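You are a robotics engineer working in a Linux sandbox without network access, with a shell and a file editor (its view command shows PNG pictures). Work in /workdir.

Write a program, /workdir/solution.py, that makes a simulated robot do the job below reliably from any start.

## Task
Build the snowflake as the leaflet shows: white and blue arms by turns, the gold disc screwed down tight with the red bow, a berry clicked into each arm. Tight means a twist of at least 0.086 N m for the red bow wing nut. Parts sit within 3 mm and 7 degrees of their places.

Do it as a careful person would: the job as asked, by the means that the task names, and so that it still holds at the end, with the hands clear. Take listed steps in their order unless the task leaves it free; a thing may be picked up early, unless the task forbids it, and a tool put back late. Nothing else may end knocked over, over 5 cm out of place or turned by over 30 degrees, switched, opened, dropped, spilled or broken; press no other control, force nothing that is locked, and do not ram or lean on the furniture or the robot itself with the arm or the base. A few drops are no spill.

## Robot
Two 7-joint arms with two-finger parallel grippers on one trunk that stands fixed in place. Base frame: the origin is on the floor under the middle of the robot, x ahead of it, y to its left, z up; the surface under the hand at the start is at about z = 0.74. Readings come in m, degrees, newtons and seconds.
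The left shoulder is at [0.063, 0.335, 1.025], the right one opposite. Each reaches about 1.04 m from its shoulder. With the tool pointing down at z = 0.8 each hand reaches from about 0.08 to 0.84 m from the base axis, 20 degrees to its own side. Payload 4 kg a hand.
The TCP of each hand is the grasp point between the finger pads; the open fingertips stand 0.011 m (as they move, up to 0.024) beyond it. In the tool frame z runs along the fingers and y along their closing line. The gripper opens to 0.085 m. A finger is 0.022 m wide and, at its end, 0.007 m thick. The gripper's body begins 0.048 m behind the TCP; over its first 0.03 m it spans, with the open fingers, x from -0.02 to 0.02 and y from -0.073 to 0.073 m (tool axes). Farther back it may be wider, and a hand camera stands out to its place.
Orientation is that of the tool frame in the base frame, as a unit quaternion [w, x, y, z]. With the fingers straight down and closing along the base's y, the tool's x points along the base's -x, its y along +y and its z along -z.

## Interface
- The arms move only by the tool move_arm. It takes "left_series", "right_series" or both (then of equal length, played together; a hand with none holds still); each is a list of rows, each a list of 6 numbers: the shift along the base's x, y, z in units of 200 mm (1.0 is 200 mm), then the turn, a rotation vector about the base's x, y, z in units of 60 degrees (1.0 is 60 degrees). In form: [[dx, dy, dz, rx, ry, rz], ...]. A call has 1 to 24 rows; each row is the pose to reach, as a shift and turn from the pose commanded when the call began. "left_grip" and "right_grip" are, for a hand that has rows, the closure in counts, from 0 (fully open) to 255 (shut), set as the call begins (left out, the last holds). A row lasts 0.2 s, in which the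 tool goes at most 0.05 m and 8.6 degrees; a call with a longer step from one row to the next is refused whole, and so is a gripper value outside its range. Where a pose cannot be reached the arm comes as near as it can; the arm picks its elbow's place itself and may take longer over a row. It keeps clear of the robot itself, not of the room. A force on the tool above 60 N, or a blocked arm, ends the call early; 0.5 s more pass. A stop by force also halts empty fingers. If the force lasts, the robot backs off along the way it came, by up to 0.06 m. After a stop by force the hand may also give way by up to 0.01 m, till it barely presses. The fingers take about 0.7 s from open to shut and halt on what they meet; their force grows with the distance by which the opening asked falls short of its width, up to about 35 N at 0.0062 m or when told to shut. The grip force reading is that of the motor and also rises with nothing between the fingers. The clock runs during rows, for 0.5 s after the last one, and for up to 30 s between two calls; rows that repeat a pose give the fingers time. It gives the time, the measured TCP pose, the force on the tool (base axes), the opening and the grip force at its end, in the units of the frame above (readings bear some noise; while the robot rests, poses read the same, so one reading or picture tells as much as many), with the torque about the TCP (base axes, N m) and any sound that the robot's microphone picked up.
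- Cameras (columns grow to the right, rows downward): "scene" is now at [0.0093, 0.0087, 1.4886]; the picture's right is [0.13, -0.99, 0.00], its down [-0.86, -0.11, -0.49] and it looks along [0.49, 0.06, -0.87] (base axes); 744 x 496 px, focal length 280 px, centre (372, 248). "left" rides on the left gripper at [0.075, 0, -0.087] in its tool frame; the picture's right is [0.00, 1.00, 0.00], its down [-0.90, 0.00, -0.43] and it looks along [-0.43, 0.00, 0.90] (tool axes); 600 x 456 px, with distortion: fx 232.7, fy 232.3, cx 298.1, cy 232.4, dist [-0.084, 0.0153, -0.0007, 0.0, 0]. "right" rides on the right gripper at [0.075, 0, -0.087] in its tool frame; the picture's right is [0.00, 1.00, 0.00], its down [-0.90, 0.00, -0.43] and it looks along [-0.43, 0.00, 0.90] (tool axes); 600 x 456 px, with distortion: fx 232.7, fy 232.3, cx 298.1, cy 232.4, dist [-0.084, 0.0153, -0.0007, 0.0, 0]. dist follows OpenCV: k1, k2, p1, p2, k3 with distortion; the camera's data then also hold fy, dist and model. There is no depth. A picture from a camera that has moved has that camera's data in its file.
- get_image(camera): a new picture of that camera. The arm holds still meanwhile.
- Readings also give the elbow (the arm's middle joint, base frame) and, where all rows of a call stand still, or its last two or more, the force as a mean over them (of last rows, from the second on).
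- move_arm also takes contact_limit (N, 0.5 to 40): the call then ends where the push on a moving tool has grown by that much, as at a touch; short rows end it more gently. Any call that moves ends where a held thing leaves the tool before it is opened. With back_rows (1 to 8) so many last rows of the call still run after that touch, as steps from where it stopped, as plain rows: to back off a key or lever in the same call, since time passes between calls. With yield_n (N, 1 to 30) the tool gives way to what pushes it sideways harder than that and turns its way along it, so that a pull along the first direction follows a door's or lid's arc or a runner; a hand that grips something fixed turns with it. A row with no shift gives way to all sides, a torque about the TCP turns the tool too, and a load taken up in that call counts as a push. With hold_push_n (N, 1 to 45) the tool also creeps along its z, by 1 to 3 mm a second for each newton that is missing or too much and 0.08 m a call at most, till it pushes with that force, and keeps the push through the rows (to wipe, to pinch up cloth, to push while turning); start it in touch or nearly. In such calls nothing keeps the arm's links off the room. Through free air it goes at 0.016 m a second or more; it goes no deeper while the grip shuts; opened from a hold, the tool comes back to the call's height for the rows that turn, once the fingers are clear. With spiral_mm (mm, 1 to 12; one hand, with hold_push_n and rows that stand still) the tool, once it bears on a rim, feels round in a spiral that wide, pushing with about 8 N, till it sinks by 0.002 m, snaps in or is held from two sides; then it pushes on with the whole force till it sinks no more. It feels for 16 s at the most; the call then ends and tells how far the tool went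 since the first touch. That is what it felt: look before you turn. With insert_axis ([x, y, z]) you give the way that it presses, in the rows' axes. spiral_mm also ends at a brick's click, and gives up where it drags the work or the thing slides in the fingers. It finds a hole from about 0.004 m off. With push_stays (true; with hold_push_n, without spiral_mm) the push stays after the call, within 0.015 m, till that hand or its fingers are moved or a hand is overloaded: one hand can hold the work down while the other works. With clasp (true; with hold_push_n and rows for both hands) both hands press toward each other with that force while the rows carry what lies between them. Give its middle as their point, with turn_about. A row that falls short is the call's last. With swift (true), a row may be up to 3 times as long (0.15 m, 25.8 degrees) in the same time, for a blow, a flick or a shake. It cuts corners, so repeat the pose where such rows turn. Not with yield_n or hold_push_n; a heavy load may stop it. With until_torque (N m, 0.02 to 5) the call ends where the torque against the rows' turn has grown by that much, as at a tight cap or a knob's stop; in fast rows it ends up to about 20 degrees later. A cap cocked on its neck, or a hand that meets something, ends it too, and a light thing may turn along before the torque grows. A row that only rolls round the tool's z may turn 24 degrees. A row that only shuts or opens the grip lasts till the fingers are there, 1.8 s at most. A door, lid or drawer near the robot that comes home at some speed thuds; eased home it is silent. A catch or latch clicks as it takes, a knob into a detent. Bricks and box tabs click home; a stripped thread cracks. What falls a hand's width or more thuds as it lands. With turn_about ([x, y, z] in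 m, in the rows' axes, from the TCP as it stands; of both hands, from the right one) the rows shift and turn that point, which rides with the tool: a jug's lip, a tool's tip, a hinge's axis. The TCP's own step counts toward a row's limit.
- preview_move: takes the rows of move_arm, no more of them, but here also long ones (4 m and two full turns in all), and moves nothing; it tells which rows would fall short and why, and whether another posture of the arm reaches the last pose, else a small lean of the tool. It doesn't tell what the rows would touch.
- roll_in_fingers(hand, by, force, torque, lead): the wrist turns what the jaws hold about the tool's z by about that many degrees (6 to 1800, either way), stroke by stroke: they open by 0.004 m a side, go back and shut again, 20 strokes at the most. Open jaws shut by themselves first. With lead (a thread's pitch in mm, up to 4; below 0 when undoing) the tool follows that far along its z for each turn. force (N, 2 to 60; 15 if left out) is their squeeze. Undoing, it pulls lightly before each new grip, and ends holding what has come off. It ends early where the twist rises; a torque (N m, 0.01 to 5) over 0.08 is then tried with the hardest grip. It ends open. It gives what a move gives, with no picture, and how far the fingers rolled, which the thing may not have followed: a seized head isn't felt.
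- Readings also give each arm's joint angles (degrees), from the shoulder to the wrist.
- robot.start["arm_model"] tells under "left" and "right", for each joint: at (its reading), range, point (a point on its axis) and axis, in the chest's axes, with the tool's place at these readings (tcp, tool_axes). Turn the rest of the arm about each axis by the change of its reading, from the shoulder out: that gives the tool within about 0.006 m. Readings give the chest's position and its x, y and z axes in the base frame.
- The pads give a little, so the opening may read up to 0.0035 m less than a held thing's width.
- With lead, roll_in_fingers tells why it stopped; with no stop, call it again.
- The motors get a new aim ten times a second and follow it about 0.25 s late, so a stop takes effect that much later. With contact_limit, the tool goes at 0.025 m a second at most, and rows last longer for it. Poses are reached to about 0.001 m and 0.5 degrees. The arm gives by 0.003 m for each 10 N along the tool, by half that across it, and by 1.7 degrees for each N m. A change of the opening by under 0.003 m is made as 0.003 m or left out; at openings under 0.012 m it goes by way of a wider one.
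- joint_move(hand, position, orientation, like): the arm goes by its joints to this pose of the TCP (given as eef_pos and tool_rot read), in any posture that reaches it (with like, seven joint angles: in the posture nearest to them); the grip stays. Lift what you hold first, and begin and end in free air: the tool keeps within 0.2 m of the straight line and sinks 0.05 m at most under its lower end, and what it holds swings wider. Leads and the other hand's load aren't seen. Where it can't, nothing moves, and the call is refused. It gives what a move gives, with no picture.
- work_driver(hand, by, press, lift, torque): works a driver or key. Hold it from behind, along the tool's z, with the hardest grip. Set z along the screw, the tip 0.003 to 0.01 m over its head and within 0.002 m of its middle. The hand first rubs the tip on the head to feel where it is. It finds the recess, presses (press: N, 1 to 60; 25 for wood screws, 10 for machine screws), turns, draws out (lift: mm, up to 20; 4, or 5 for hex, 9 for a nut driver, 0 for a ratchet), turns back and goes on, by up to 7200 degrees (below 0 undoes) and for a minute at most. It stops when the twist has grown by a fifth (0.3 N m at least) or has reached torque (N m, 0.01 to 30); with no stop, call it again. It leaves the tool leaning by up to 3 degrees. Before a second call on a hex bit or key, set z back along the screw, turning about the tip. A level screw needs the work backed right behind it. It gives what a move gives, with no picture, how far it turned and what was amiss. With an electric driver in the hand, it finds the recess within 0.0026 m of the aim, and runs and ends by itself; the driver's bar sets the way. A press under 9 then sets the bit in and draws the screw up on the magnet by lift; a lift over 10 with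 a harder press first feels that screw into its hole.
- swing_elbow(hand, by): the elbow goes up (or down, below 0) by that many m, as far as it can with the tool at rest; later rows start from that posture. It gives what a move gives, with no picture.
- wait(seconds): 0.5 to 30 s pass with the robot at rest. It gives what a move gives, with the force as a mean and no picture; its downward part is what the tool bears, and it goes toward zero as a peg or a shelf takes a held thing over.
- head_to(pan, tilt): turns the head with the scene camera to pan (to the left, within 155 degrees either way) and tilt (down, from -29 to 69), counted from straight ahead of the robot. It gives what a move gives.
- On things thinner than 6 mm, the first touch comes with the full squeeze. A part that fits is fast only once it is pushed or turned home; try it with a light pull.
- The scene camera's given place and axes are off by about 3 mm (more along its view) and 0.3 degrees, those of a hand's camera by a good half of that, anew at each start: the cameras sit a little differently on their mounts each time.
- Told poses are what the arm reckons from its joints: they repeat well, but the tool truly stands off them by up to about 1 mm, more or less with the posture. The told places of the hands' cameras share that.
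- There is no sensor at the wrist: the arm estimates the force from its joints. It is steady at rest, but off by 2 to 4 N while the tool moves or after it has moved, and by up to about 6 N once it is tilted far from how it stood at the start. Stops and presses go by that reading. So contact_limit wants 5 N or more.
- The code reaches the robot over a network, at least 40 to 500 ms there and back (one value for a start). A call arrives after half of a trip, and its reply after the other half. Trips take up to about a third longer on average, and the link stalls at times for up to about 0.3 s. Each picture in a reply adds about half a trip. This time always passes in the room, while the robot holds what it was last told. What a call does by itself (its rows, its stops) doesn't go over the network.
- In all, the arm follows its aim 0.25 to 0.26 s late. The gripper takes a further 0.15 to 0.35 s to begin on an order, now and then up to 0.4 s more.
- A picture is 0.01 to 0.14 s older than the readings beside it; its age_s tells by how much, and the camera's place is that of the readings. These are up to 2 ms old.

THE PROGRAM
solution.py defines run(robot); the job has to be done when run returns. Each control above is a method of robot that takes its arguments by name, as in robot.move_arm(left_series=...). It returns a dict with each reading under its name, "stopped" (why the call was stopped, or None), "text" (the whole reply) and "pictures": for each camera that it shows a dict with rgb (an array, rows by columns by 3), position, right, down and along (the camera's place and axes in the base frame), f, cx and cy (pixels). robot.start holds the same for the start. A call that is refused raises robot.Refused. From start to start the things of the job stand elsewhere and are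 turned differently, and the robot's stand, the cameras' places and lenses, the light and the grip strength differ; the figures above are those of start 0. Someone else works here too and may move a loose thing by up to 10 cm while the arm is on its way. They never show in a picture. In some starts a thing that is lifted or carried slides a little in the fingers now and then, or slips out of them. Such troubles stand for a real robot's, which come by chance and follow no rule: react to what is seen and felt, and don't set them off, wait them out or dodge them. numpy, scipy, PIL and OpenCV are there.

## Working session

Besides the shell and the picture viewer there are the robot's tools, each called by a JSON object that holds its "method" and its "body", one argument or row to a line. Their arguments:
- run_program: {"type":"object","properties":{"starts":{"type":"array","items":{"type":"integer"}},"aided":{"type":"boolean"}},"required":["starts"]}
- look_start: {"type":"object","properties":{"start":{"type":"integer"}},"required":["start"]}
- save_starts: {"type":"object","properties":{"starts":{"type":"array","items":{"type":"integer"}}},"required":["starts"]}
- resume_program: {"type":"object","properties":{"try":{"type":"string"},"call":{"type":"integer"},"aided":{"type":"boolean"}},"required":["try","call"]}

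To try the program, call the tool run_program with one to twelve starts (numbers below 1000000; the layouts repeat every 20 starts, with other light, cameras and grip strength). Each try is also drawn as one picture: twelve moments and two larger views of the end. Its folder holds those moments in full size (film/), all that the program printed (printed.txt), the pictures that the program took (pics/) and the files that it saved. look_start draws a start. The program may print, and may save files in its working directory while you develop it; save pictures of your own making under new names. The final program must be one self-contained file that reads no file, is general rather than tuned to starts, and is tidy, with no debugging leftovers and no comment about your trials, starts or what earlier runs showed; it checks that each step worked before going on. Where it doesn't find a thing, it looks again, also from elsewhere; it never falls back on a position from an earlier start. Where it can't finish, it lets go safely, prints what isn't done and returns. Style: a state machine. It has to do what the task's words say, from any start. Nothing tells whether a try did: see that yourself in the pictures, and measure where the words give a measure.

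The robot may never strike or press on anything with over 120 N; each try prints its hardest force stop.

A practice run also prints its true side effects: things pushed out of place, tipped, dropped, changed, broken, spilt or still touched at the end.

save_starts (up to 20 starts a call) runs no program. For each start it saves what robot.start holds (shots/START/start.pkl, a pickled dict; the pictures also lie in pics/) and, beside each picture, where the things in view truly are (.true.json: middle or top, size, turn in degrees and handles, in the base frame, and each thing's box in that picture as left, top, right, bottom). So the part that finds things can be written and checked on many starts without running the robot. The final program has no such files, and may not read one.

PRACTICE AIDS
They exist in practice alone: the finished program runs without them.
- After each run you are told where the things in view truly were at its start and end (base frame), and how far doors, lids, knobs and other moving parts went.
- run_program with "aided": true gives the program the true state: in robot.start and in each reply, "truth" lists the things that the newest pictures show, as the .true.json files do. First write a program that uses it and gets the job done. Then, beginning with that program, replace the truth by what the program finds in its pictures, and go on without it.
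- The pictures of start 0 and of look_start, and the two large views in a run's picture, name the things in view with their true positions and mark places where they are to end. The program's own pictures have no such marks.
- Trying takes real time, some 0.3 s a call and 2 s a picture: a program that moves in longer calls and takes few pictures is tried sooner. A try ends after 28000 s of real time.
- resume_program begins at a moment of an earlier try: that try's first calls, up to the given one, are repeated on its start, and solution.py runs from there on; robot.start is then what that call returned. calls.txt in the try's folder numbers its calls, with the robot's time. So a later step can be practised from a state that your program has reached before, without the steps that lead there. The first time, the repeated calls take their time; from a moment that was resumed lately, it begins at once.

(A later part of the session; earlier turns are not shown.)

```bash
cd /workdir && cat src/a_base* src/e_hand*
```

```text
"""Builds the foam snowflake: six arms into the hub, the gold disc, the red bow, six berries.

Lengths are in metres and angles in degrees. A pose is a 4 x 4 matrix in the base frame.
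"""
from contextlib import suppress
from copy import copy
from dataclasses import dataclass, replace
from enum import Enum
from functools import cached_property, lru_cache, partial
from itertools import product, takewhile

import cv2
import numpy as np
from scipy.ndimage import map_coordinates
from scipy.spatial import ConvexHull
from scipy.spatial.transform import Rotation

MM = 0.001
UP = np.array([0.0, 0.0, 1.0])

# The kit. Heights count from the top of the work board.
TABLE_Z = 0.74
BOARD_THICK = 9 * MM
BOARD_BOX = (-0.14, 0.16, -0.36, 0.36)         # x and y limits, seen from the hub
RACK_BOX = (0.088, 0.112, 0.16, 0.34)
RACK_TOP = 14 * MM
HUB_TOP = 17 * MM
STUD_TOP = 40 * MM
ARM_THICK = 18 * MM
ARM_SPAN = 48.7 * MM                           # across the long branches, where it is gripped
ARM_SEAT = 70.0 * MM                           # from the hub's axis to a seated arm's grip point
ARM_TAIL = -44.2 * MM
ARM_HOLE = 10.8 * MM
DISC_RADIUS = 35.3 * MM
DISC_HEIGHT = 14 * MM
BOSS_WIDTH = 29 * MM
BOW_LENGTH = 42 * MM
BOW_HEIGHT = 14 * MM
THREAD_PITCH = 1 * MM
BALL_RADIUS = 7.6 * MM
STEM_RADIUS = 2.95 * MM
STEM_TIP = 19 * MM                             # from the middle of a berry's ball
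BERRY_SEAT = 7.5 * MM                          # the ball's middle over the face that it sits on
RESTING_DIP = 17.0                             # a lying berry rests level, or with its stem dipped by this
LEAFLET_SIZE = (0.193, 0.42, 0.265)
LEAFLET_LEAN = 0.15                            # how far its top stands behind its foot


# ---------------------------------------------------------------- poses

def unit(v):
    v = np.asarray(v, float)
    return v / (np.linalg.norm(v, axis=-1, keepdims=True) + 1e-12)


def shift(x=0.0, y=0.0, z=0.0):
    pose = np.eye(4)
    pose[:3, 3] = x, y, z
    return pose


def spin(rotvec):
    """The pose of a turn by a rotation vector in degrees."""
    pose = np.eye(4)
    pose[:3, :3] = Rotation.from_rotvec(rotvec, degrees=True).as_matrix()
    return pose


def turn(axis, angle):
    i, j = {"x": (1, 2), "y": (2, 0), "z": (0, 1)}[axis]
    pose = np.eye(4)
    pose[i, i] = pose[j, j] = np.cos(np.radians(angle))
    pose[j, i] = np.sin(np.radians(angle))
    pose[i, j] = -pose[j, i]
    return pose


def placed(pose, position):
    """The same orientation at another position."""
    pose = pose.copy()
    pose[:3, 3] = position
    return pose


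def inverse(pose):
    return np.linalg.inv(pose)


def apply(pose, points):
    return np.asarray(points, float) @ pose[:3, :3].T + pose[:3, 3]


def turn_between(a, b):
    """The rotation vector, in base axes, that takes pose a's orientation to pose b's."""
    return Rotation.from_matrix(b[:3, :3] @ a[:3, :3].T).as_rotvec(degrees=True)


def close_to(a, b, distance, angle):
    return np.linalg.norm((a - b)[:3, 3]) < distance and np.linalg.norm(turn_between(a, b)) < angle


def angle_between(u, v):
    return float(np.degrees(np.arccos(np.clip(unit(u) @ unit(v), -1, 1))))


def turn_onto(u, v):
    """The shortest turn that takes direction u to direction v."""
    return spin(unit(np.cross(u, v)) * angle_between(u, v))


def heading(v):
    return float(np.degrees(np.arctan2(v[1], v[0])))


def wrap(angle, period=360.0):
    return (angle + period / 2) % period - period / 2


def flat(x, y, z, yaw=0.0):
    return shift(x, y, z) @ turn("z", yaw)


def pointing_down(yaw, tilt=0.0):
    """A tool orientation with the camera at the side opposite to the heading yaw.

    A tilt swings the fingertips toward the camera's side, so that the camera goes up.
    """
    return turn("z", yaw) @ turn("y", 180 + tilt)


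def yaw_of(tool):
    return heading(-tool[:3, 0])


def apart(a, b):
    """The level distance between two positions."""
    return float(np.hypot(*(np.asarray(a)[:2] - np.asarray(b)[:2])))


def box(x0, x1, y0, y1, z0, z1):
    return np.array([[x, y, z] for x in (x0, x1) for y in (y0, y1) for z in (z0, z1)], float)


def rectangle(x0, x1, y0, y1):
    return np.array([[x0, y0], [x1, y0], [x1, y1], [x0, y1]])


def ring(radius, z, count=24):
    a = np.arange(count) * 2 * np.pi / count
    return np.c_[radius * np.cos(a), radius * np.sin(a), np.full(count, z)]


def prism(outline, z0, z1):
    outline = np.asarray(outline, float)
    return np.vstack([np.c_[outline, np.full(len(outline), z)] for z in (z0, z1)])


def surface(pieces, spacing):
    """Points that cover the faces of convex pieces."""
    points = []
    for piece in pieces:
        for corners in piece[ConvexHull(piece).simplices]:
            n = int(np.ceil(np.linalg.norm(corners - np.roll(corners, 1, 0), axis=1).max() / spacing))
            i, j = np.nonzero(np.add.outer(np.arange(n + 1), np.arange(n + 1)) <= n)
            points.append(np.c_[i, j, n - i - j] @ corners / n)
    points = np.vstack(list(pieces) + points)
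    return points[np.unique(np.round(points / spacing), axis=0, return_index=True)[1]]


# ---------------------------------------------------------------- the robot

GIVE = 1.2 * MM         # by how much an arm may stay behind its aim for each newton
HOVER = 50 * MM


class Setback(Exception):
    """A step did not work out; the job looks again and retries."""


class Linkage:
    """An arm's kinematics, to choose postures that keep clear of limits and singularities."""
    UPPER_ARM, FOREARM, WRIST = 0.4207, 0.3143, 0.3095

    def __init__(self, model, chest):
        self.limits = np.radians(model["range"])
        self.shoulder = np.array(model["point"][1]) + chest
        rotation, self.signs = np.eye(3), []
        for axis, angle in zip(unit(model["axis"]), model["at"]):
            self.signs.append(np.sign(np.sum(rotation @ axis)))
            rotation = rotation @ spin(-angle * axis)[:3, :3]
        self.stretched = rotation @ np.array(model["tool_axes"]).T      # the tool's axes with all joints at 0

    def posture(self, pose):
        """The joints that reach a pose with the elbow up; None if it is out of reach."""
        wrist = pose[:3, 3] - self.WRIST * pose[:3, 2]
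        reach = wrist - self.shoulder
        cosine = (reach @ reach - self.UPPER_ARM ** 2 - self.FOREARM ** 2) / (2 * self.UPPER_ARM * self.FOREARM)
        if abs(cosine) > 1 or wrist[0] < 0.2:
            return None
        bend, swing = np.arccos(cosine), np.arctan2(reach[1], reach[0])
        lift = (np.arctan2(np.hypot(*reach[:2]), reach[2])
                - np.arctan2(self.FOREARM * np.sin(bend), self.UPPER_ARM + self.FOREARM * cosine))
        forearm = turn("z", np.degrees(swing)) @ turn("y", np.degrees(lift + bend))
        m = forearm[:3, :3].T @ pose[:3, :3] @ self.stretched.T
        twist, nod = np.arctan2(m[1, 2], m[0, 2]), np.arccos(np.clip(m[2, 2], -1, 1))
        return np.array([swing, lift, 0.0, bend, twist, nod, np.arctan2(m[2, 1], -m[2, 0])]) * self.signs

    def strain(self, q):
        """How awkward a posture is: about 0 for an easy one, infinite for one that is not to be used."""
        if q is None:
            return np.inf
        rooms = np.degrees(np.minimum(q - self.limits[:, 0], self.limits[:, 1] - q))
        rooms[3] *= 3
        elbow, wrist = np.degrees(q[3]), abs(np.degrees(q[5]))
        if rooms.min() < 6 or elbow < 20:
            return np.inf
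        return (max(0, 35 - rooms.min()) / 12 + max(0, 45 - elbow) / 12 + max(0, 30 - wrist) / 8
                + max(0, abs(q[4]) - 1.6) ** 2)


def blend(a, b, share, extra_yaw=0.0):
    """A pose on the way from a to b: it swings about the vertical, by extra_yaw more, and tilts."""
    x, y, z, w = Rotation.from_matrix(b[:3, :3] @ a[:3, :3].T).as_quat(canonical=True)
    yaw = np.degrees(2 * np.arctan2(z, w))
    tilt = turn_between(a, turn("z", -yaw) @ b)
    pose = turn("z", (yaw + extra_yaw) * share) @ spin(tilt * share) @ a
    return placed(pose, a[:3, 3] + (b - a)[:3, 3] * share)


def line(a, b, step=0.04, extra_yaw=0.0):
    """The poses of the rows that lead from a to b."""
    swing = 8 * np.linalg.norm(turn_between(a, blend(a, b, 1 / 8, extra_yaw)))
    count = max(1, int(np.ceil(np.linalg.norm((b - a)[:3, 3]) / step)), int(np.ceil(swing / 7.8)))
    return [blend(a, b, (i + 1) / count, extra_yaw) for i in range(count)]


class Hand:
    """One arm with its gripper and camera. aim is the pose that it was last told to hold."""

    def __init__(self, robot, name, readings):
        self.robot, self.name, self.readings = robot, name, readings
        self.side = 1 if name == "left" else -1
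        self.linkage = Linkage(readings["arm_model"][name], np.array(readings["chest position"]))
        self.aim = self.pose
        self.mount = inverse(self.pose) @ View(readings["pictures"][name]).pose
        self.mount_error = np.zeros(3)
        self.load = None
        self.heard = ""

    def reading(self, key):
        return np.array(self.readings[f"{self.name}_{key}"], float)

    @property
    def pose(self):
        pose = shift(*self.reading("eef_pos"))
        pose[:3, :3] = Rotation.from_quat(np.roll(self.reading("tool_rot"), -1)).as_matrix()
        return pose

    @property
    def gap(self):
        return float(self.reading("finger_gap"))

    @property
    def joints(self):
        return np.radians(self.reading("joint angles"))

    @property
    def parking(self):
        return placed(pointing_down(180), [0.36, 0.45 * self.side, 1.0])

    def strain(self, pose):
        """How awkward it is for this arm to hover over a pose and go down to it.

        It stays away from where the other one is parked.
        """
        if min(pose[1, 3] * self.side, apply(pose, [0, 0, -Linkage.WRIST])[1] * self.side) < -0.27:
            return np.inf
        return max(self.linkage.strain(self.linkage.posture(shift(z=z) @ pose)) for z in (0.0, HOVER))

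    def path_strain(self, poses):
        """How awkward the arm gets on its way through these poses; its last joint must not wind up."""
        postures = [self.linkage.posture(pose) for pose in poses]
        rolls = np.unwrap([self.joints[6]] + [q[6] for q in postures if q is not None])
        wound_up = abs(rolls[-1]) > np.pi
        return np.inf if wound_up else 0.3 * min(max(map(self.linkage.strain, postures)), 12.0)

    def easy_yaw(self, position):
        """The yaw of a hand pointing down at which its last joint is in the middle of its range."""
        return 180 + heading(np.asarray(position)[:2] - self.linkage.shoulder[:2])

    def call(self, control, **arguments):
        reply = getattr(self.robot, control)(**arguments)
        self.readings.update(reply)
        self.heard += " ".join(row for row in reply["text"].split("\n") if row.startswith("heard"))
        return reply

    def look(self):
        picture = dict(self.call("get_image", camera=self.name)["pictures"][self.name])
        picture["position"] = picture["position"] - self.pose[:3, :3] @ self.mount_error
        return View(picture, shift(*-self.mount_error) @ self.mount, self.gap)

    def series(self, poses):
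        rows, swing = [], np.zeros(3)
        for pose in poses:
            short = turn_between(self.aim, pose)
            swing = min(short, short - 360 * unit(short), key=lambda way: np.linalg.norm(way - swing))
            rows.append([*(pose - self.aim)[:3, 3] / 0.2, *swing / 60])
        return {f"{self.name}_series": rows}

    def can_follow(self, poses):
        few = [poses[i] for i in np.unique(np.linspace(0, len(poses) - 1, 24).round().astype(int))]
        return f"{self.name} hand would fall short" not in self.robot.preview_move(**self.series(few))

    def follow(self, poses, gap=None, **options):
        """Runs through the poses, one to a row. Returns why it was stopped, or None."""
        grip = {} if gap is None else {f"{self.name}_grip": int(np.clip(round(256 - gap / 0.0851 * 255), 0, 255))}
        while poses:
            count = 1
            while count < min(24, len(poses)) and np.linalg.norm(turn_between(self.aim, poses[count])) < 165:
                count += 1
            batch, poses = poses[:count], poses[count:]
            stopped = self.call("move_arm", **self.series(batch), **grip, **options)["stopped"]
            self.aim, grip = self.pose if stopped else batch[-1], {}
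            if stopped:
                return stopped
        return None

    def travel(self, poses, gap=None):
        """Runs through poses in free air."""
        stopped = self.follow(poses, gap)
        if stopped or not close_to(self.pose, self.aim, 15 * MM, 5):
            raise Setback(f"the {self.name} hand fell short: {stopped or 'its pose was not reached'}")

    def move(self, pose, step=0.015, gap=None):
        self.travel(line(self.aim, pose, step), gap)

    def rise(self, height, gap=None):
        self.move(shift(z=height) @ self.aim, gap=gap)

    def sink(self, depth, force, step=4 * MM):
        """Goes down till it has gone that deep or meets that force. Returns how far it has gone.

        The force is only an estimate, so a touch counts once a second try gets no farther.
        """
        start, goal, before = self.pose[2, 3], shift(z=-depth) @ self.aim, np.inf
        while before - self.pose[2, 3] > 2 * MM:
            before = self.pose[2, 3]
            if not self.follow(line(self.aim, goal, step), contact_limit=force):
                break
        return start - self.pose[2, 3]

    def ease_off(self):
        """Takes the aim back to where the hand is, so that it presses no more."""
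        if not close_to(self.pose, self.aim, 1.5 * MM, 2):
            self.follow(line(self.aim, self.pose, 0.015))

    def push(self, depth, force, step=2.5 * MM):
        """Pushes down step by step to that depth or force, and eases off. A snap ends it; tells if there was one.

        Under load the arm also yields to a side, which would jam a peg, so each step takes that out.
        """
        start, rest = self.pose, self.reading("force")[2]
        self.heard = ""
        for _ in range(int((depth + force * GIVE) / step)):
            x, y, gone = (start - self.pose)[:3, 3]
            if "snap" in self.heard or gone > depth or self.reading("force")[2] - rest > force:
                break
            if self.follow([shift(x, y, -step) @ self.aim]):
                break
        self.ease_off()
        return "snap" in self.heard

    def roll(self, angle, centre, lead=0.0):
        """Turns about the vertical through centre, along a right-hand thread. Returns why it was stopped, or None."""
        upright = np.linalg.norm(self.aim[:2, 2]) < 0.005 and apart(centre, self.aim[:3, 3]) < 0.3 * MM
        count = int(np.ceil(abs(angle) / (20 if upright else 8))) or 1
        return self.follow([flat(*centre + UP * lead * a / 360, a) @ shift(*-centre) @ self.aim
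                            for a in np.arange(1, count + 1) * angle / count])

    def grip(self, gap):
        """Sets the opening and waits till the fingers are there, bear on something or rest. Returns the opening."""
        self.follow([self.aim], gap)
        before = np.inf
        for _ in range(4):
            if min(abs(self.gap - gap), abs(self.gap - before)) < 1 * MM or self.reading("grip_force") > 10:
                break
            before = self.gap
            self.call("wait", seconds=0.5)
        return self.gap

    def settle(self, pose, within=0.6 * MM):
        """Moves to a pose nearby and takes out what the joints' friction leaves of the way."""
        for _ in range(3):
            if close_to(self.pose, pose, within, 0.8):
                return
            swing = spin(turn_between(self.pose, pose))
            self.move(placed(swing @ self.aim, (self.aim + pose - self.pose)[:3, 3]))
            if not close_to(self.aim, self.pose, 1 * MM, 1.0):
                self.aim = self.pose

    def raise_elbow(self, sag):
        """Turns of the hand let the elbow sag to a side; this brings it up if it is out by more than sag."""
        if abs(np.sin(self.joints[1]) * np.sin(self.joints[2])) > np.sin(np.radians(sag)):
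            self.call("swing_elbow", hand=self.name, by=0.3)

    def repose(self):
        """Goes to the parking place by the joints, into the posture with the elbow up.

        A wrist that is bent the wrong way is first swung up through its straight line.
        """
        goal, wrist = self.parking, apply(self.parking, [0, 0, -Linkage.WRIST])
        if self.joints[5] * self.linkage.signs[5] < 0 and close_to(self.aim, goal, 0.01, 2):
            for tilt in (55, 65, 80):
                raised = placed(pointing_down(self.easy_yaw(wrist), tilt), wrist) @ shift(z=Linkage.WRIST)
                self.follow(line(self.aim, raised))
        with suppress(self.robot.Refused):
            reply = self.call("joint_move", hand=self.name, position=goal[:3, 3].tolist(),
                              orientation=np.roll(Rotation.from_matrix(goal[:3, :3]).as_quat(), 1).tolist(),
                              like=np.degrees(self.linkage.posture(goal)).tolist())
            self.aim = self.pose if reply["stopped"] else goal
```

```bash
cd /workdir && cat src/f_bench* src/h_pilot*
```

```text
# ---------------------------------------------------------------- what is on the table

COUNTS = {"white": 3, "blue": 3, "disc": 1, "bow": 1, "berry": 6}      # in the leaflet's order
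SLOTS = {"white": (0, 2, 4), "blue": (1, 3, 5)}
FASTENED = ("bow", "berry")
NAMES = {"white": "white arm", "blue": "blue arm", "disc": "gold disc", "bow": "red bow", "berry": "berry"}


def levelled(pose, kind, home):
    """A built-in part's pose without what is only the error of a fit: it lies flat, and mostly at its home's height."""
    return flat(*pose[:2, 3], (pose if kind in FASTENED else home)[2, 3], heading(pose[:3, 0]))


class Relief:
    """The heights of everything on the table, seen from above."""
    CELL = 1.5 * MM
    CORNER = np.array([0.0, -0.9])

    def __init__(self, ground=TABLE_Z):
        self.heights = np.full((800, 1200), ground, np.float32)

    def add(self, pieces, margin=0.0):
        for piece in pieces:
            widened = (piece[:, None, :2] + ring(margin, 0, 8)[:, :2]).reshape(-1, 2)
            hull = cv2.convexHull(np.round((widened - self.CORNER)[:, ::-1] / self.CELL).astype(np.int32))
            left, top, width, height = cv2.boundingRect(hull)
            part = self.heights[max(top, 0):max(top + height, 0), max(left, 0):max(left + width, 0)]
            if part.size:
                layer = cv2.fillConvexPoly(np.zeros_like(part), hull - [max(left, 0), max(top, 0)], piece[:, 2].max())
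                np.maximum(part, layer, out=part)
        return self

    def at(self, points):
        cells = np.round((points[..., :2] - self.CORNER) / self.CELL).astype(int)
        return self.heights[cells[..., 0].clip(0, 799), cells[..., 1].clip(0, 1199)]

    def room(self, points):
        """How high the lowest of these points stays over what lies under it."""
        return float((points[..., 2] - self.at(points)).min())


class Bench:
    """The board, the hub and the leaflet, the parts that are built in and those that lie loose."""
    LAYERS = {"hub": 0, "white": 1, "blue": 1, "disc": 2, "bow": 3, "berry": 3}

    def __init__(self, board, hub, leaflet):
        self.board, self.hub = board, hub
        self.leaflet = None if leaflet is None else inverse(board) @ leaflet
        self.leaflet_doubt = 15 * MM
        self.built = {}
        self.loose = []
        self.failed = []        # the plans that did not work out

    def over_rack(self, point):
        x, y, _ = apply(inverse(self.board), point)
        return abs(x - np.mean(RACK_BOX[:2])) < 5 * MM and RACK_BOX[2] < y < RACK_BOX[3]

    def levels(self, point, radius):
        """The heights of the faces within a radius of a point on which a thing may lie."""
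        def outside(limits):
            x, y, _ = apply(inverse(self.board), point)
            return max(limits[0] - x, x - limits[1], limits[2] - y, y - limits[3])

        top, from_hub = self.board[2, 3], apart(point, self.hub[:3, 3])
        flake = ARM_SEAT + 48 * MM if self.built else 48 * MM
        faces = [(top - BOARD_THICK, outside(BOARD_BOX) > -radius),
                 (top, outside(BOARD_BOX) < radius and outside(RACK_BOX) > -radius),
                 (top + RACK_TOP, outside(RACK_BOX) < radius),
                 (top + ARM_THICK, from_hub < flake + radius),
                 (top + ARM_THICK + DISC_HEIGHT, ("disc", 0) in self.built and from_hub < BOSS_WIDTH / 2 + radius)]
        return [height for height, near in faces if near]

    def slot(self, number):
        return self.hub @ turn("z", 60 * number) @ shift(ARM_SEAT, 0, ARM_THICK - HUB_TOP)

    def out_of_line(self, key):
        """How far a built-in arm stands to the left of its slot's line."""
        return (inverse(self.slot(key[1])) @ self.built[key].pose)[1, 3]

    def berry_seats(self):
        return {("berry", number): apply(thing.pose, [ARM_HOLE, 0, BERRY_SEAT])
                for (part, number), thing in self.built.items() if part == "arm"}

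    def homes(self, kind):
        """The free places of a kind of part in the snowflake, as poses by their keys."""
        if kind in SLOTS:
            homes = {("arm", number): self.slot(number) for number in SLOTS[kind]}
        elif kind == "berry":
            homes = {("berry", number): shift(*apply(self.slot(number), [ARM_HOLE, 0, BERRY_SEAT]))
                     for number in range(6)}
            homes.update({key: shift(*seat) for key, seat in self.berry_seats().items()})
        else:
            homes = {(kind, 0): self.hub @ shift(z=ARM_THICK - HUB_TOP + DISC_HEIGHT * (kind == "bow"))}
        return {key: pose for key, pose in homes.items() if key not in self.built}

    def adopt(self, thing):
        """Counts a thing as built in if it stands in a free place whose turn has come. Returns whether it does."""
        for key, home in self.homes(thing.kind).items():
            off = inverse(home) @ thing.pose
            standing = apart(off[:3, 3], [0, 0]) < 3.5 * MM and tilt_of(off) < (3 if thing.kind in SLOTS else 12)
            low = -4 * MM < off[2, 3] < (9 * MM if thing.kind in FASTENED else 2 * MM)
            due = not any(self.wanted(kind) for kind in takewhile(lambda kind: kind != thing.kind, COUNTS))
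            if standing and low and due and (thing.kind not in SLOTS or abs(heading(off[:3, 0])) < 6):
                self.built[key] = Thing(thing.kind, levelled(thing.pose, thing.kind, home))
                return True
        return False

    def leaflet_pieces(self):
        """The leaflet; if it was not found, all the room behind the board counts as taken."""
        if self.leaflet is None:
            return [apply(self.board, box(0.21, 0.5, -0.4, 0.4, -BOARD_THICK, LEAFLET_SIZE[2]))]
        return [apply(self.board @ self.leaflet, piece) for piece in LEAFLET.pieces]

    def relief(self, margin, without=None):
        """The heights with every thing widened by a margin."""
        relief = Relief().add(self.leaflet_pieces(), margin + self.leaflet_doubt)
        relief.add([apply(self.board, piece) for piece in BOARD.pieces], margin)
        relief.add([apply(self.hub, piece) for piece in HUB.pieces], margin)
        for thing in self.loose + list(self.built.values()):
            if thing is not without:
                relief.add(thing.pieces, margin)
        return relief

    def hidden(self, view, held=None):
        """The mask of where a picture is not searched: the fingers, the leaflet, what is held or fastened."""
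        leaflet = surface([np.vstack(self.leaflet_pieces())], 15 * MM)
        leaflet = leaflet[unit(leaflet - view.eye) @ view.axes[:, 2] > 0.4]
        known = [thing for thing in self.built.values() if thing.kind in FASTENED] + [held] * bool(held)
        return view.fingers | view.cover([leaflet] + [piece for thing in known for piece in thing.pieces], 3)

    def revise(self, thing, views):
        """Measures a loose thing in pictures from different sides."""
        seen = Finder(self, views, [self.hidden(view) for view in views]).again(thing)
        if seen.good(0.5, 0.4):
            thing.pose = seen.pose

    def observe(self, view, held=None):
        """Brings the loose things up to date with a picture. Returns those that it shows."""
        hidden = self.hidden(view, held)
        found = [new for new in Finder(self, [view], [hidden]).all()
                 if not any(new.same_as(old) for old in self.built.values()) and not self.adopt(new)]
        for old in list(self.loose):
            twin = next((new for new in found if new.same_as(old)), None)
            if twin is None and self.plain_to_see(old, view, hidden):
                self.loose.remove(old)
            elif twin is not None:
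                if twin.distance < 1.25 * old.distance or twin.distance < NEAR:
                    old.pose, old.distance = twin.pose, twin.distance
                found[found.index(twin)] = old
        self.loose = found + [old for old in self.loose if old not in found]
        for kind in COUNTS:
            wanted = self.wanted(kind) - bool(held and held.kind == kind)
            for doubtful in sorted(self.of_kind(kind), key=lambda thing: thing.distance)[wanted and wanted + 2:]:
                self.loose.remove(doubtful)
        return [thing for thing in found if thing in self.loose]

    def plain_to_see(self, thing, view, hidden):
        sight = unit(thing.position - view.eye)
        near_enough = np.linalg.norm(thing.position - view.eye) < max(NEAR, 1.1 * thing.distance)
        in_sight = view.shows(view.project(np.vstack(thing.pieces)), hidden, 12).all()
        return near_enough and sight[2] < -0.7 and in_sight

    def of_kind(self, kind):
        return [thing for thing in self.loose if thing.kind == kind]

    def wanted(self, kind):
        """How many parts of a kind have still to be built in."""
        return COUNTS[kind] - sum(thing.kind == kind for thing in self.built.values())

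    def missing(self):
        """The kinds of which a part is neither built in nor known to lie somewhere."""
        return [kind for kind in COUNTS if len(self.of_kind(kind)) < self.wanted(kind)]

    def measure(self, view, kind, pose, slack, held=None):
        """Fits a part of the snowflake, leaving out what lies over it."""
        above = [thing for thing in self.built.values() if self.LAYERS[thing.kind] > self.LAYERS[kind]]
        hidden = view.fingers | view.cover([piece for thing in above + [held] if thing for piece in thing.pieces])
        shape = SHAPES.get(kind) or (HUB.rim() if len(self.built) > 3 else HUB)
        return fit([view], AnyColour(shape) if kind == "disc" else shape, pose, slack, hidden=[hidden])

    def update_leaflet(self, view):
        """Once the leaflet has been measured from close by, the hands may go nearer to it."""
        if self.leaflet is not None:
            leaflet = fit([view], LEAFLET, self.board @ self.leaflet, (6, 6, 0.3, 0.1, 0.1, 1), (12, 8, 4, 2.5, 1.5))
            if leaflet.good(0.8, 0.08):
                self.leaflet, self.leaflet_doubt = inverse(self.board) @ leaflet.pose, 1 * MM

    def update_hub(self, view, held=None):
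        """The hub has some play on the board."""
        hub = self.measure(view, "hub", self.hub, (1.5, 1.5, 0.1, 0.1, 0.1, 2), held)
        if hub.good(0.6, 0.2):
            self.hub = flat(*hub.pose[:2, 3], self.hub[2, 3], heading(hub.pose[:3, 0]))


# ---------------------------------------------------------------- moving through the air

class Pilot:
    """Takes one hand at a time from place to place, over all that is on the table."""
    MARGIN = 8 * MM
    FLOOR = TABLE_Z + 45 * MM       # higher than any loose part, known or not

    def __init__(self, hands):
        self.hands, self.bench = hands, None

    def go(self, hand, goal, gap=None):
        for other in self.hands:
            if other is not hand:
                self.park(other)
        if not self.fly(hand, goal, gap):
            self.park(hand)
            hand.repose()
            if not self.fly(hand, goal, gap):
                raise Setback(f"the {hand.name} hand has no way to go")

    def park(self, hand):
        if close_to(hand.aim, hand.parking, 0.01, 2) or self.fly(hand, hand.parking, None if hand.load else 0.085):
            return
        hand.follow(line(hand.aim, placed(hand.aim, [min(hand.aim[0, 3], 0.4), hand.aim[1, 3], 0.98])))
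        hand.repose()

    def fly(self, hand, goal, gap):
        """Takes the best route that the arm can follow. Returns whether there was one."""
        routes = self.routes(hand, goal, gap)
        for sag in (45, 10):
            hand.raise_elbow(sag)
            for rows in routes:
                if hand.can_follow(rows):
                    hand.travel(rows, gap)
                    return True
        return False

    def routes(self, hand, goal, gap):
        """Rows that lead up, across at the lowest safe height, and down; the best routes first.

        On a detour the hand goes across upright, and nearer to the robot.
        """
        cloud = hand_cloud(hand.gap, hand.gap if gap is None else gap)
        if hand.load:
            cloud = np.vstack([cloud, apply(hand.load.pose, CLOUDS[hand.load.thing.kind])])
        relief = self.bench.relief(self.MARGIN) if self.bench else Relief(hand.parking[2, 3] - 40 * MM)
        np.maximum(relief.heights, self.FLOOR, out=relief.heights)
        routes = []
        for detour, extra_yaw in product((False, True), (0, -360, 360)):
            def across(start, end, step):
                near, far = (placed(pointing_down(yaw_of(pose)), pose[:3, 3] - [0.08, 0, 0]) if detour else pose
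                             for pose in (start, end))
                return line(start, near, step) + line(near, far, step, extra_yaw) + line(far, end, step)

            strain = hand.path_strain(across(hand.aim, goal, 0.08))
            if np.isfinite(strain):
                level = self.MARGIN + max(pose[2, 3] - relief.room(apply(pose, cloud))
                                          for pose in across(hand.aim, goal, 0.02))
                start, end = (shift(z=max(0.0, level - pose[2, 3])) @ pose for pose in (hand.aim, goal))
                rows = line(hand.aim, start, 0.03) + across(start, end, 0.04) + line(end, goal, 0.025)
                routes.append((strain + 0.02 * len(rows) + 10 * level + 0.4 * detour, rows))
        return [rows for _, rows in sorted(routes, key=lambda route: route[0])]
```

```bash
cd /workdir && cat src/i_skills* x/cov.py x/dbg.py
```

```text
# ---------------------------------------------------------------- handling the parts

HALF_TURN = 180.0


@dataclass
class Load:
    thing: Thing
    grasp: Grasp
    pose: np.ndarray        # in the tool frame
    misses: int = 0


@dataclass
class Fitting:
    """How a kind of part is brought over its place."""
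    anchor: tuple           # the point that has to meet its counterpart
    lift: float             # the height over its seat at which it hangs free
    within: float           # how near it has to come
    askew: float            # by how many degrees it may be off
    slack: tuple            # how far it may have slid in the fingers, with z along the line of sight


ARM_FITTING = Fitting((-35 * MM, 0, -ARM_THICK), 19.5 * MM, 0.6 * MM, 1.2, (3, 2, 3, 3, 5, 3))
FITTINGS = {"white": ARM_FITTING, "blue": ARM_FITTING,
            "disc": Fitting((0, 0, 0), 24.5 * MM, 0.6 * MM, 2.0, (2, 1, 0.3, 0.5, 2, 0.01)),
            "bow": Fitting((0, 0, 0), 10.5 * MM, 0.4 * MM, 3.5, (2, 1, 0.1, 0.3, 1, 0.3)),
            "berry": Fitting((0, 0, -STEM_TIP), 14 * MM, 0.5 * MM, 3.0, (2, 1, 0.05, 2, 1, 0.5))}


def held_thing(hand, view, pixels=1.6, way=UP):
    """The thing in the hand. Its pose there is revised if the picture shows it off by more than these pixels.

    Only an arm is large enough to show how far away it is; the others are taken to have slid along way.
    """
    load, kind = hand.load, hand.load.thing.kind
    if not load.grasp.widths[0] < hand.gap < load.grasp.widths[1]:
        raise Setback(f"the {NAMES[kind]} is not in the fingers")
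    shape = ArmShape(ARMS[kind].mix, hand.gap / load.grasp.span) if kind in SLOTS else AnyColour(SHAPES[kind])
    sight = turn_onto(UP, (load.pose - hand.mount)[:3, 3] * [1, 0, 1])
    near, expected, slack = view.within(view.tool @ sight), inverse(sight) @ load.pose, FITTINGS[kind].slack
    options = dict(slack=slack, hidden=[view.fingers * (kind == "disc")], reaches=(3, 2, 1.5))
    seen = fit([near], shape, expected, **options)
    if not seen.good(0.7):
        slid = [placed(turn("y", angle * slack[4]) @ expected, expected[:3, 3] + [x * MM, 0, 0])
                for x, angle in product((-4, -2, 0, 2, 4, 6), (-2, 0, 2))]
        other = best_fit([near], shape, slid, **options)
        seen = other if other.match > seen.match + 0.15 else seen
    moved = near.project(apply(seen.pose, CLOUDS[kind])) - near.project(apply(expected, CLOUDS[kind]))
    if seen.good(0.55) and (kind in SLOTS or np.linalg.norm(moved, axis=1).max() > pixels):
        across, _, along = way @ (view.tool @ sight)[:3, :3]
        slide = 0.0 if kind in SLOTS else (seen.pose - expected)[0, 3]
        deeper = (slide - np.clip(slide, -0.5 * MM, 0.5 * MM)) * along / np.copysign(max(abs(across), 0.35), across)
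        load.pose = sight @ shift(z=deeper) @ seen.pose
    elif kind in SLOTS and not seen.good(0.3):
        raise Setback(f"the {NAMES[kind]} is not to be seen in the fingers")
    return Thing(kind, view.tool @ load.pose)


class Skills:
    """Picking parts up, laying them down and building them in."""

    def __init__(self, bench, pilot):
        self.bench, self.pilot = bench, pilot

    def pick(self, plan):
        hand, thing, grasp = plan.hand, plan.thing, plan.grasp
        self.pilot.go(hand, shift(z=28 * MM) @ grasp.tool, grasp.opening)
        hand.settle(shift(z=28 * MM) @ grasp.tool, 1 * MM)
        if hand.sink(28 * MM, 6) < 25 * MM:
            raise Setback(f"the fingers met something on the way to the {NAMES[thing.kind]}")
        shape = AnyColour(DISC) if thing.kind == "disc" else SHAPES[thing.kind]
        seen = fit([hand.look()], shape, thing.pose, (2, 2, 0.3, 1, 1, 0.01 if thing.kind == "disc" else 4))
        if seen.matches[0] < 0.33 or seen.seen < 0.2:
            raise Setback(f"the {NAMES[thing.kind]} is not between the fingers")
        tool = placed(grasp.tool, grasp.tool[:3, 3] + (seen.pose - thing.pose)[:3, 3] * [1, 1, 0])
        hand.settle(shift(z=max(0.0, hand.pose[2, 3] - tool[2, 3])) @ tool, 1 * MM)
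        for gap in grasp.squeezes:
            hand.grip(gap)
        in_tool = inverse(hand.pose) @ seen.pose
        in_tool[1, 3] = (inverse(grasp.tool) @ thing.pose)[1, 3]
        if not grasp.widths[0] < hand.gap < grasp.widths[1]:
            raise Setback(f"the fingers did not close on the {NAMES[thing.kind]}")
        self.bench.loose.remove(thing)
        hand.load = Load(thing, grasp, in_tool)
        if thing.kind in FASTENED:
            held_thing(hand, hand.look(), 0.0, way=np.cross(UP, tool[:3, 1]))
        hand.rise(HOVER)
        held_thing(hand, hand.look(), 0.0)

    def release(self, hand, height=HOVER):
        """Opens the fingers and lifts them clear."""
        opening, hand.load = hand.load.grasp.opening, None
        hand.ease_off()
        hand.grip(opening)
        hand.rise(height)

    def lay(self, hand, place):
        thing = hand.load.thing
        self.pilot.go(hand, shift(z=25 * MM) @ place @ inverse(hand.load.pose))
        pose = held_thing(hand, hand.look()).pose
        hand.sink(pose[2, 3] - place[2, 3] + 3 * MM, 5)
        thing.pose, thing.distance = hand.pose @ hand.load.pose, np.inf
        thing.layings += 1
        self.bench.loose.append(thing)
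        self.release(hand)
        self.bench.observe(hand.look())

    def seat(self, view, key, held=None):
        """The pose in which a part is to sit, measured from the part that takes it."""
        bench = self.bench
        if key[0] in ("arm", "disc"):
            bench.update_hub(view, held)
            return bench.slot(key[1]) if key[0] == "arm" else bench.hub @ shift(z=ARM_THICK - HUB_TOP)
        if key[0] == "bow":
            base, slack, offset = bench.built["disc", 0], (2, 2, 0.1, 0.1, 0.1, 0.01), (0, 0, DISC_HEIGHT)
        else:
            base, slack, offset = bench.built["arm", key[1]], (2, 2, 0.7, 1, 1.5, 3), (ARM_HOLE, 0, BERRY_SEAT)
        seen = bench.measure(view, base.kind, base.pose, slack, held)
        if not seen.good(0.5, 0.2):
            return shift(*apply(base.pose, offset))
        base.pose = levelled(seen.pose, base.kind, base.pose)
        return shift(*apply(seen.pose, offset))

    def bring(self, hand, key, place):
        """Brings the held part right over its seat, going by pictures that show both.

        After a miss it aims a little to the front or the back, where the pictures are the least sure.
        """
        kind = hand.load.thing.kind
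        fitting = FITTINGS[kind]
        self.pilot.go(hand, shift(z=fitting.lift + 10 * MM) @ place @ inverse(hand.load.pose))
        aside = unit(hand.aim[:3, 0] * [1, 1, 0]) * (0, 1, -1)[hand.load.misses % 3] * MM
        for attempt in range(8):
            view = hand.look()
            held = held_thing(hand, view)
            seat = self.seat(view, key, held)
            swing = spin(turn_between(held.pose, seat)) if kind in SLOTS else turn_onto(held.pose[:3, 2], UP)
            askew = not close_to(swing, np.eye(4), MM, fitting.askew * (1 + attempt / 4))
            anchor, target = apply(held.pose, fitting.anchor), apply(seat, fitting.anchor) + UP * fitting.lift + aside
            over = apart(anchor, target) < fitting.within * (1 + attempt / 6) and abs(anchor - target)[2] < 1.2 * MM
            if over and not askew:
                return
            tool = shift(*target) @ (swing if askew else np.eye(4)) @ shift(*-anchor) @ hand.aim
            if askew and self.bench.relief(0.0).room(apply(tool, hand_cloud(hand.gap))) < 5 * MM:
                raise Setback(f"the {NAMES[kind]} has turned too far in the fingers")
            hand.move(tool)
        raise Setback(f"the {NAMES[kind]} does not come to rest over its place")

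    def sight(self, view, kind, key):
        """A part of the snowflake as a picture shows it, and its seat; the part is None if it is not there."""
        seat = self.seat(view, key, self.bench.built.get(key))
        if kind == "bow":
            starts = [seat @ flat(0, 0, z * MM, yaw) for yaw in range(0, 180, 20) for z in (0, 5)]
            seen = best_fit([view], BOW, starts, (0.3, 0.3, 3, 1, 1, 20))
        elif kind == "berry":
            seen = standing_berry([view], seat[:3, 3])
        else:
            seen = self.bench.measure(view, kind, seat, (2, 2, 2, 3, 3, 4 if kind in SLOTS else 0.01))
        return seen.pose if seen.good(0.5, 0.25) else None, seat

    def seated(self, hand, kind, key):
        """Looks at a part in the snowflake and notes where it is. Returns its pose as seen from its seat."""
        pose, seat = self.sight(hand.look(), kind, key)
        if pose is None:
            self.bench.built.pop(key, None)
            raise Setback(f"the {NAMES[kind]} is not to be seen in its place")
        self.bench.built.setdefault(key, Thing(kind, pose)).pose = levelled(pose, kind, seat)
        return inverse(seat) @ pose

    def press(self, hand, point, depth, force):
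        """Presses on a point with the shut fingertips."""
        over = placed(pointing_down(hand.easy_yaw(point)), point + UP * (fingertip(0) + 5 * MM))
        self.pilot.go(hand, over, 0.0)
        hand.settle(over)
        hand.rise(-2 * MM)
        hand.push(3 * MM + depth, force)
        hand.rise(HOVER)
        hand.grip(50 * MM)

    def build_arm(self, hand, key, place):
        kind = hand.load.thing.kind
        self.bring(hand, key, place)
        if hand.sink(ARM_FITTING.lift, 7) < ARM_FITTING.lift - 6 * MM:
            raise Setback("the arm does not go into its slot")
        self.release(hand)
        for presses_left in (2, 1, 0):
            off = self.seated(hand, kind, key)
            in_slot, tail = apart(off[:3, 3], [0, 0]) < 3 * MM, apply(off, [-30 * MM, 0, 0])
            if in_slot and tail[2] < 1.5 * MM and tilt_of(off) < 3:
                return
            if in_slot and presses_left:
                self.press(hand, apply(self.bench.slot(key[1]), tail), tail[2] + 2 * MM, 6)
        del self.bench.built[key]
        raise Setback("the arm does not sit in its slot")

    def build_disc(self, hand, key, place):
        self.bring(hand, key, place)
        lift = FITTINGS["disc"].lift
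        if hand.sink(lift + 2 * MM, 7) < lift - 4 * MM:
            raise Setback("the disc does not go down over the stud")
        self.release(hand)
        if not close_to(self.seated(hand, "disc", key), np.eye(4), 4 * MM, 6):
            del self.bench.built[key]
            raise Setback("the disc does not sit on the stud")

    def build_bow(self, hand, key, place):
        """Sets the bow on the stud and starts its thread."""
        easy, lift = hand.easy_yaw(place[:3, 3]), FITTINGS["bow"].lift
        self.bring(hand, key, place @ turn("z", easy + 120 - yaw_of(place @ inverse(hand.load.pose))))
        if not 1.5 * MM < hand.sink(lift, 6, 3 * MM) < lift - 1 * MM:
            raise Setback("the bow does not meet the stud")
        hand.roll(-210, apply(hand.pose, hand.load.pose[:3, 3]), THREAD_PITCH)
        self.release(hand, 20 * MM)
        self.seated(hand, "bow", key)

    def build_berry(self, hand, key, place):
        """Sets the stem into the hole and pushes the berry home, as far as the fingers have room."""
        self.bring(hand, key, place)
        gone = hand.sink(10 * MM, 6, 2 * MM)
        if gone < 6.3 * MM:
            raise Setback("the berry's stem does not find the hole")
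        room = self.bench.relief(1.5 * MM).room(apply(hand.pose, hand_cloud(hand.gap)))
        snapped = hand.push(min(FITTINGS["berry"].lift + 2 * MM - gone, room), 22)
        self.release(hand)
        if snapped:
            home = self.seated(hand, "berry", key)[2, 3] < 2.5 * MM
            self.bench.built[key].fast = home
        else:
            self.bench.observe(hand.look())

    def fasten_bow(self, hand, key):
        """Screws the bow down by half turns, till it twists out of line with the fingers.

        Held by the wings' ends with 20 N, that takes some 0.3 N m: well over what counts as tight.
        """
        bow = self.bench.built[key]
        centre = apply(self.bench.built["disc", 0].pose, [0, 0, DISC_HEIGHT + 27 * MM])
        easy = hand.easy_yaw(centre)
        self.pilot.go(hand, placed(pointing_down(easy + 60), centre + UP * 25 * MM), 53 * MM)
        self.seated(hand, "bow", key)
        for _ in range(22):
            yaw = easy + 60 + wrap(heading(bow.pose[:3, 0]) + 30 - easy, HALF_TURN)
            hand.roll(yaw - easy - wrap(yaw_of(hand.aim) - easy), centre)
            hand.settle(placed(pointing_down(yaw), centre))
            hand.aim = placed(pointing_down(yaw), centre)
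            width = hand.grip(39 * MM)
            if abs(width - BOW_LENGTH) > 1.5 * MM:
                raise Setback("the fingers did not close on the bow's wings")
            for _ in np.arange(yaw, easy - 70, -30):
                if hand.roll(-30, centre, THREAD_PITCH) or abs(hand.gap - width) > 0.5 * MM:
                    break
            hand.grip(53 * MM)
            height = self.seated(hand, "bow", key)[2, 3]
            if abs(wrap(heading(bow.pose[:3, 0]) + 90 - yaw_of(hand.aim), HALF_TURN)) > 12:
                hand.rise(30 * MM)
                bow.fast = height < 2.5 * MM
                return

    def fasten_berry(self, hand, key):
        """Presses on a berry that stands in its hole, till it clicks or bears the whole force at its seat."""
        berry = self.bench.built[key]
        over = berry.position + UP * (HOVER + 20 * MM)
        self.pilot.go(hand, placed(pointing_down(hand.easy_yaw(over)), over), 50 * MM)
        height = self.seated(hand, "berry", key)[2, 3]
        self.press(hand, berry.position + UP * BALL_RADIUS, max(height, 0.0) + 3 * MM, 30)
        berry.fast = self.seated(hand, "berry", key)[2, 3] < 2 * MM

    def align_arm(self, hand, key):
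        """Pushes an arm sideways by its berry, with open fingers, till it is in line with its slot."""
        def astride(yaw):
            ball = apply(arm.pose, [ARM_HOLE, 0, BERRY_SEAT])
            return placed(self.bench.slot(key[1]) @ pointing_down(yaw), ball + UP * (20 * MM + lift))

        arm, lift = self.bench.built[key], 30 * MM
        yaw = min((0, 180), key=lambda yaw: hand.strain(astride(yaw)))
        for pushes_left in (3, 2, 1, 0):
            self.pilot.go(hand, astride(yaw), 24 * MM)
            pose, seat = self.sight(hand.look(), arm.kind, key)
            if pose is None:
                raise Setback("the arm is not to be seen in its slot")
            arm.pose = levelled(pose, arm.kind, seat)
            aside = self.bench.out_of_line(key)
            if abs(aside) < 0.8 * MM or not pushes_left:
                return
            hand.settle(astride(yaw))
            if hand.sink(lift, 6) < lift - 3 * MM:
                raise Setback("the fingers met something on the way to the berry")
            middle, reach = hand.aim, np.copysign(hand.gap / 2 - BALL_RADIUS, aside) + 1.3 * aside
            hand.follow(line(middle, shift(*-seat[:3, 1] * reach) @ middle, 2 * MM), contact_limit=15)
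            hand.move(middle)


import sys; sys.path.insert(0,'/workdir')
from dev import *
from multiprocessing import Pool
from scipy.spatial import cKDTree
class R: pass
def trial(seed,mode=None):
    mode=mode or MODE
    rng=np.random.default_rng(seed); n=seed%20
    st=pickle.load(open(f'/workdir/shots/{n}/start.pkl','rb'))
    hands=[Hand(R(),k,dict(st)) for k in ('left','right')]
    for h in hands: h.aim=h.parking
    hub=true_bench(n).hub; x,y=hub[:2,3]
    B=Bench(flat(x,y,.749),hub,flat(x+.308+rng.uniform(-.01,.01),y+rng.uniform(-.04,.04),.74,rng.uniform(-13,13))); B.leaflet_doubt=MM
    kind=KINDS[seed//20%len(KINDS)]
    for k in COUNTS:
        if k==kind and not (k=='berry'): break
        for key,p in list(B.homes(k).items())[:5 if k=='berry' else 9]: B.built[key]=Thing(k,p)
    if kind in SLOTS:
        for key,p in list(B.homes(kind).items())[:2]: B.built[key]=Thing(kind,p)
    rel=B.relief(CLEAR*MM-0.0); rel2=B.relief((CLEAR+15)*MM)
    for _ in range(100000):
        p=np.array([x+rng.uniform(-.2,.35),y+rng.uniform(-.45,.45),0]); yaw=rng.uniform(0,360)
        lv=B.levels(p,0)[0]
        P={'berry':lying(p+UP*(lv+BALL_RADIUS),yaw,rng.choice([0,17])),'bow':flat(p[0],p[1],lv+.007,yaw)@turn('x',rng.choice([0,90]))@shift(z=-.007),'disc':flat(p[0],p[1],lv,yaw)}.get(kind,flat(p[0],p[1],lv+.018,yaw))
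        pts=apply(P,CLOUDS[kind]); h=rel.at(pts)
        if not np.all(abs(h-lv)<MM): continue
        near=rel2.at(pts).max()>lv+.002
        leaf=Relief().add(B.leaflet_pieces(),(CLEAR+15)*MM).at(pts).max()>.745 if near else False
        if near and {'leaf':leaf,'flake':apart(p,[x,y])<.17,'other':not leaf and apart(p,[x,y])>=.17}[mode]: break
    t=Thing(kind,P,.2); B.loose=[t]; t0=time.time()
    plan=next_move(B,hands,kind,[t])
    return seed,kind,plan.cost,time.time()-t0,(inverse(B.board@B.leaflet)@P if mode=='leaf' else inverse(hub)@P),(B,hands,t) if RET else None
RET=False
if __name__=='__main__':
    MODE=sys.argv[1]; KINDS=sys.argv[2].split(','); CLEAR=float(sys.argv[3]); N=int(sys.argv[4])
    with Pool() as p: res=p.map(trial,range(N),1)
    for k in KINDS:
        r=[a for a in res if a[1]==k]; bad=[a for a in r if not np.isfinite(a[2])]
        print(MODE,k,len(bad),'of',len(r),'max cpu %.0f'%max(a[3] for a in r),[(a[0],*(a[4][:2,3]*1e3).round().astype(int).tolist(),round(heading(-a[4][:3,2] if k=='berry' else a[4][:3,0]))) for a in bad[:8]])


# ---- development wrapper
import pickle, time, traceback, sys, warnings; warnings.simplefilter('ignore')
np.set_printoptions(precision=3, suppress=True, linewidth=200)
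_log=open('log.txt','w'); _S={'job':None,'n':0,'views':[]}
def desc(P): return '%s ypr%s'%((P[:3,3]*1000).round(1),Rotation.from_matrix(P[:3,:3]).as_euler('ZYX',degrees=True).round(1))
def L(*a):
    j=_S['job']; print('%6.1f'%(j.hands[0].readings['clock'] if j else 0),*a,file=_log,flush=True)
def wrap_(cls,name,after=None,before=None):
    f=getattr(cls,name) if cls else globals()[name]
    def g(*a,**k):
        if before: before(*a,**k)
        r=f(*a,**k)
        if after: after(r,*a,**k)
        return r
    if cls: setattr(cls,name,g)
    else: globals()[name]=g
def pdesc(p): return 'none' if not p.thing else f"{p.thing.kind} {desc(p.thing.pose)} d{p.thing.distance:.2f} {p.hand.name} cost {p.cost:.1f} g{p.grasp.cost:.1f} key {p.key} tool {desc(p.grasp.tool)} place {desc(p.place)}"
def _look(v,h):
    _S['views'].append(dict({k:x for k,x in v.__dict__.items() if k not in('rgb','channels','fingers')},name=h.name,gap=h.gap,call=_S['n']))
    L('  look',len(_S['views'])-1,'call',_S['n'],h.name,desc(v.tool),'gap',h.gap)
wrap_(Hand,'look',_look)
def _state(n):
    def b(j): _S['job']=j; L(n.upper(),'call',_S['n'],'cpu %.0f'%time.process_time())
    return b
for st in State:
    if st.name!='DONE': wrap_(Job,st.name.lower(),before=_state(st.name))
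wrap_(None,'next_move',lambda r,*a:L('  plan',pdesc(r)))
wrap_(None,'held_thing',lambda r,h,v,*a,**k:L('   held',desc(inverse(v.tool)@r.pose),'m %.2f'%_S['fit'].match,np.round(_S['fit'].matches,2)))
def _fit(r,*a,**k): _S['fit']=r
wrap_(None,'fit',_fit); wrap_(None,'best_fit',_fit)
wrap_(Skills,'seat',lambda r,s,v,key,*a:L('   seat',key,desc(r),'m %.2f seen %.2f'%(_S['fit'].match,_S['fit'].seen)))
wrap_(Hand,'sink',lambda r,h,d,f,*a:L('   sink %.1f of %.1f'%(r*1e3,d*1e3),h.reading('force'),h.readings['stopped'],h.heard))
wrap_(Hand,'push',lambda r,h,d,f:L('   push %.1f %d N'%(d*1e3,f),r,desc(h.pose),'peak',_S.get('peak')),lambda h,*a:_S.update(peak=[]))
wrap_(Bench,'revise',lambda r,b,t,v:L('   revised',t.kind,desc(t.pose),'t%.0f'%tilt_of(t.pose),'m %.2f'%_S['again'].match,np.round(_S['again'].matches,2)))
wrap_(Finder,'again',lambda r,*a:_S.update(again=r))
wrap_(Hand,'follow',lambda r,h,*a,**k:_S.get('peak',[]).append(round(float(h.reading('force')[2]))))
wrap_(Hand,'can_follow',lambda r,h,p:r or L('   cannot follow',h.name,np.degrees(h.joints).round(),desc(p[-1]),_S['last']['text'][:150]))
wrap_(Skills,'sight',lambda r,s,v,kind,key:L('   sight',key,None if r[0] is None else desc(inverse(r[1])@r[0]),'m %.2f seen %.2f'%(_S['fit'].match,_S['fit'].seen)))
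wrap_(Bench,'adopt',lambda r,b,t:r and L('   ADOPT',t.kind,desc(t.pose)))
wrap_(None,'standing_berry',_fit)
wrap_(Hand,'grip',lambda r,h,g:L('   grip %.1f -> %.1f'%(g*1e3,r*1e3),h.reading('grip_force')))
wrap_(Hand,'repose',lambda r,h:L('   repose',h.name,np.degrees(h.joints).round()))
wrap_(Pilot,'fly',lambda r,p,h,g,*a,**k:L('   flew',h.name,desc(h.pose),np.degrees(h.joints).round()))
wrap_(Bench,'observe',lambda r,b,*a:L('   saw',' '.join(f"{t.kind[:3]}{(t.position*1e3).round().astype(int).tolist()}t{tilt_of(t.pose):.0f}" for t in r),'missing',b.missing()))
class Counting:
    def __init__(s,r): s.r=r; s.start=r.start; s.Refused=r.Refused
    def __getattr__(s,n):
        def f(**k):
            _S['n']+=1
            _S['last']=r=getattr(s.r,n)(**k)
            if n=='swing_elbow': L('   swing')
            if n=='get_image' and 'truth' in r: _S.setdefault('truths',[]).append((_S['n'],len(_S['views']),r['truth']))
            return r
        return f
_print=print
def print(*a,**k):
    if 'file' not in k: L('**',*a); a=('%.0f'%_S['job'].hands[0].readings['clock'],)+tuple(str(x)[:110] for x in a)
    _print(*a,**k)
def judge(robot):
    if 'truth' not in robot.start: return
    robot.head_to(pan=0,tilt=55); T=robot.get_image(camera='scene').get('truth')
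    pickle.dump((robot.start['truth'],T),open('truth.pkl','wb'))
def run(robot):
    try: Job(Counting(robot)).run(); judge(robot)
    except Exception: L(traceback.format_exc()); _print(traceback.format_exc()[-900:])
    b=_S['job'].bench; _print('cpu %.0f'%time.process_time()); pickle.dump((b.board,b.leaflet),open('bench.pkl','wb'))
    pickle.dump(_S['views'],open('views.pkl','wb')); pickle.dump(_S.get('truths'),open('truths.pkl','wb'))
```

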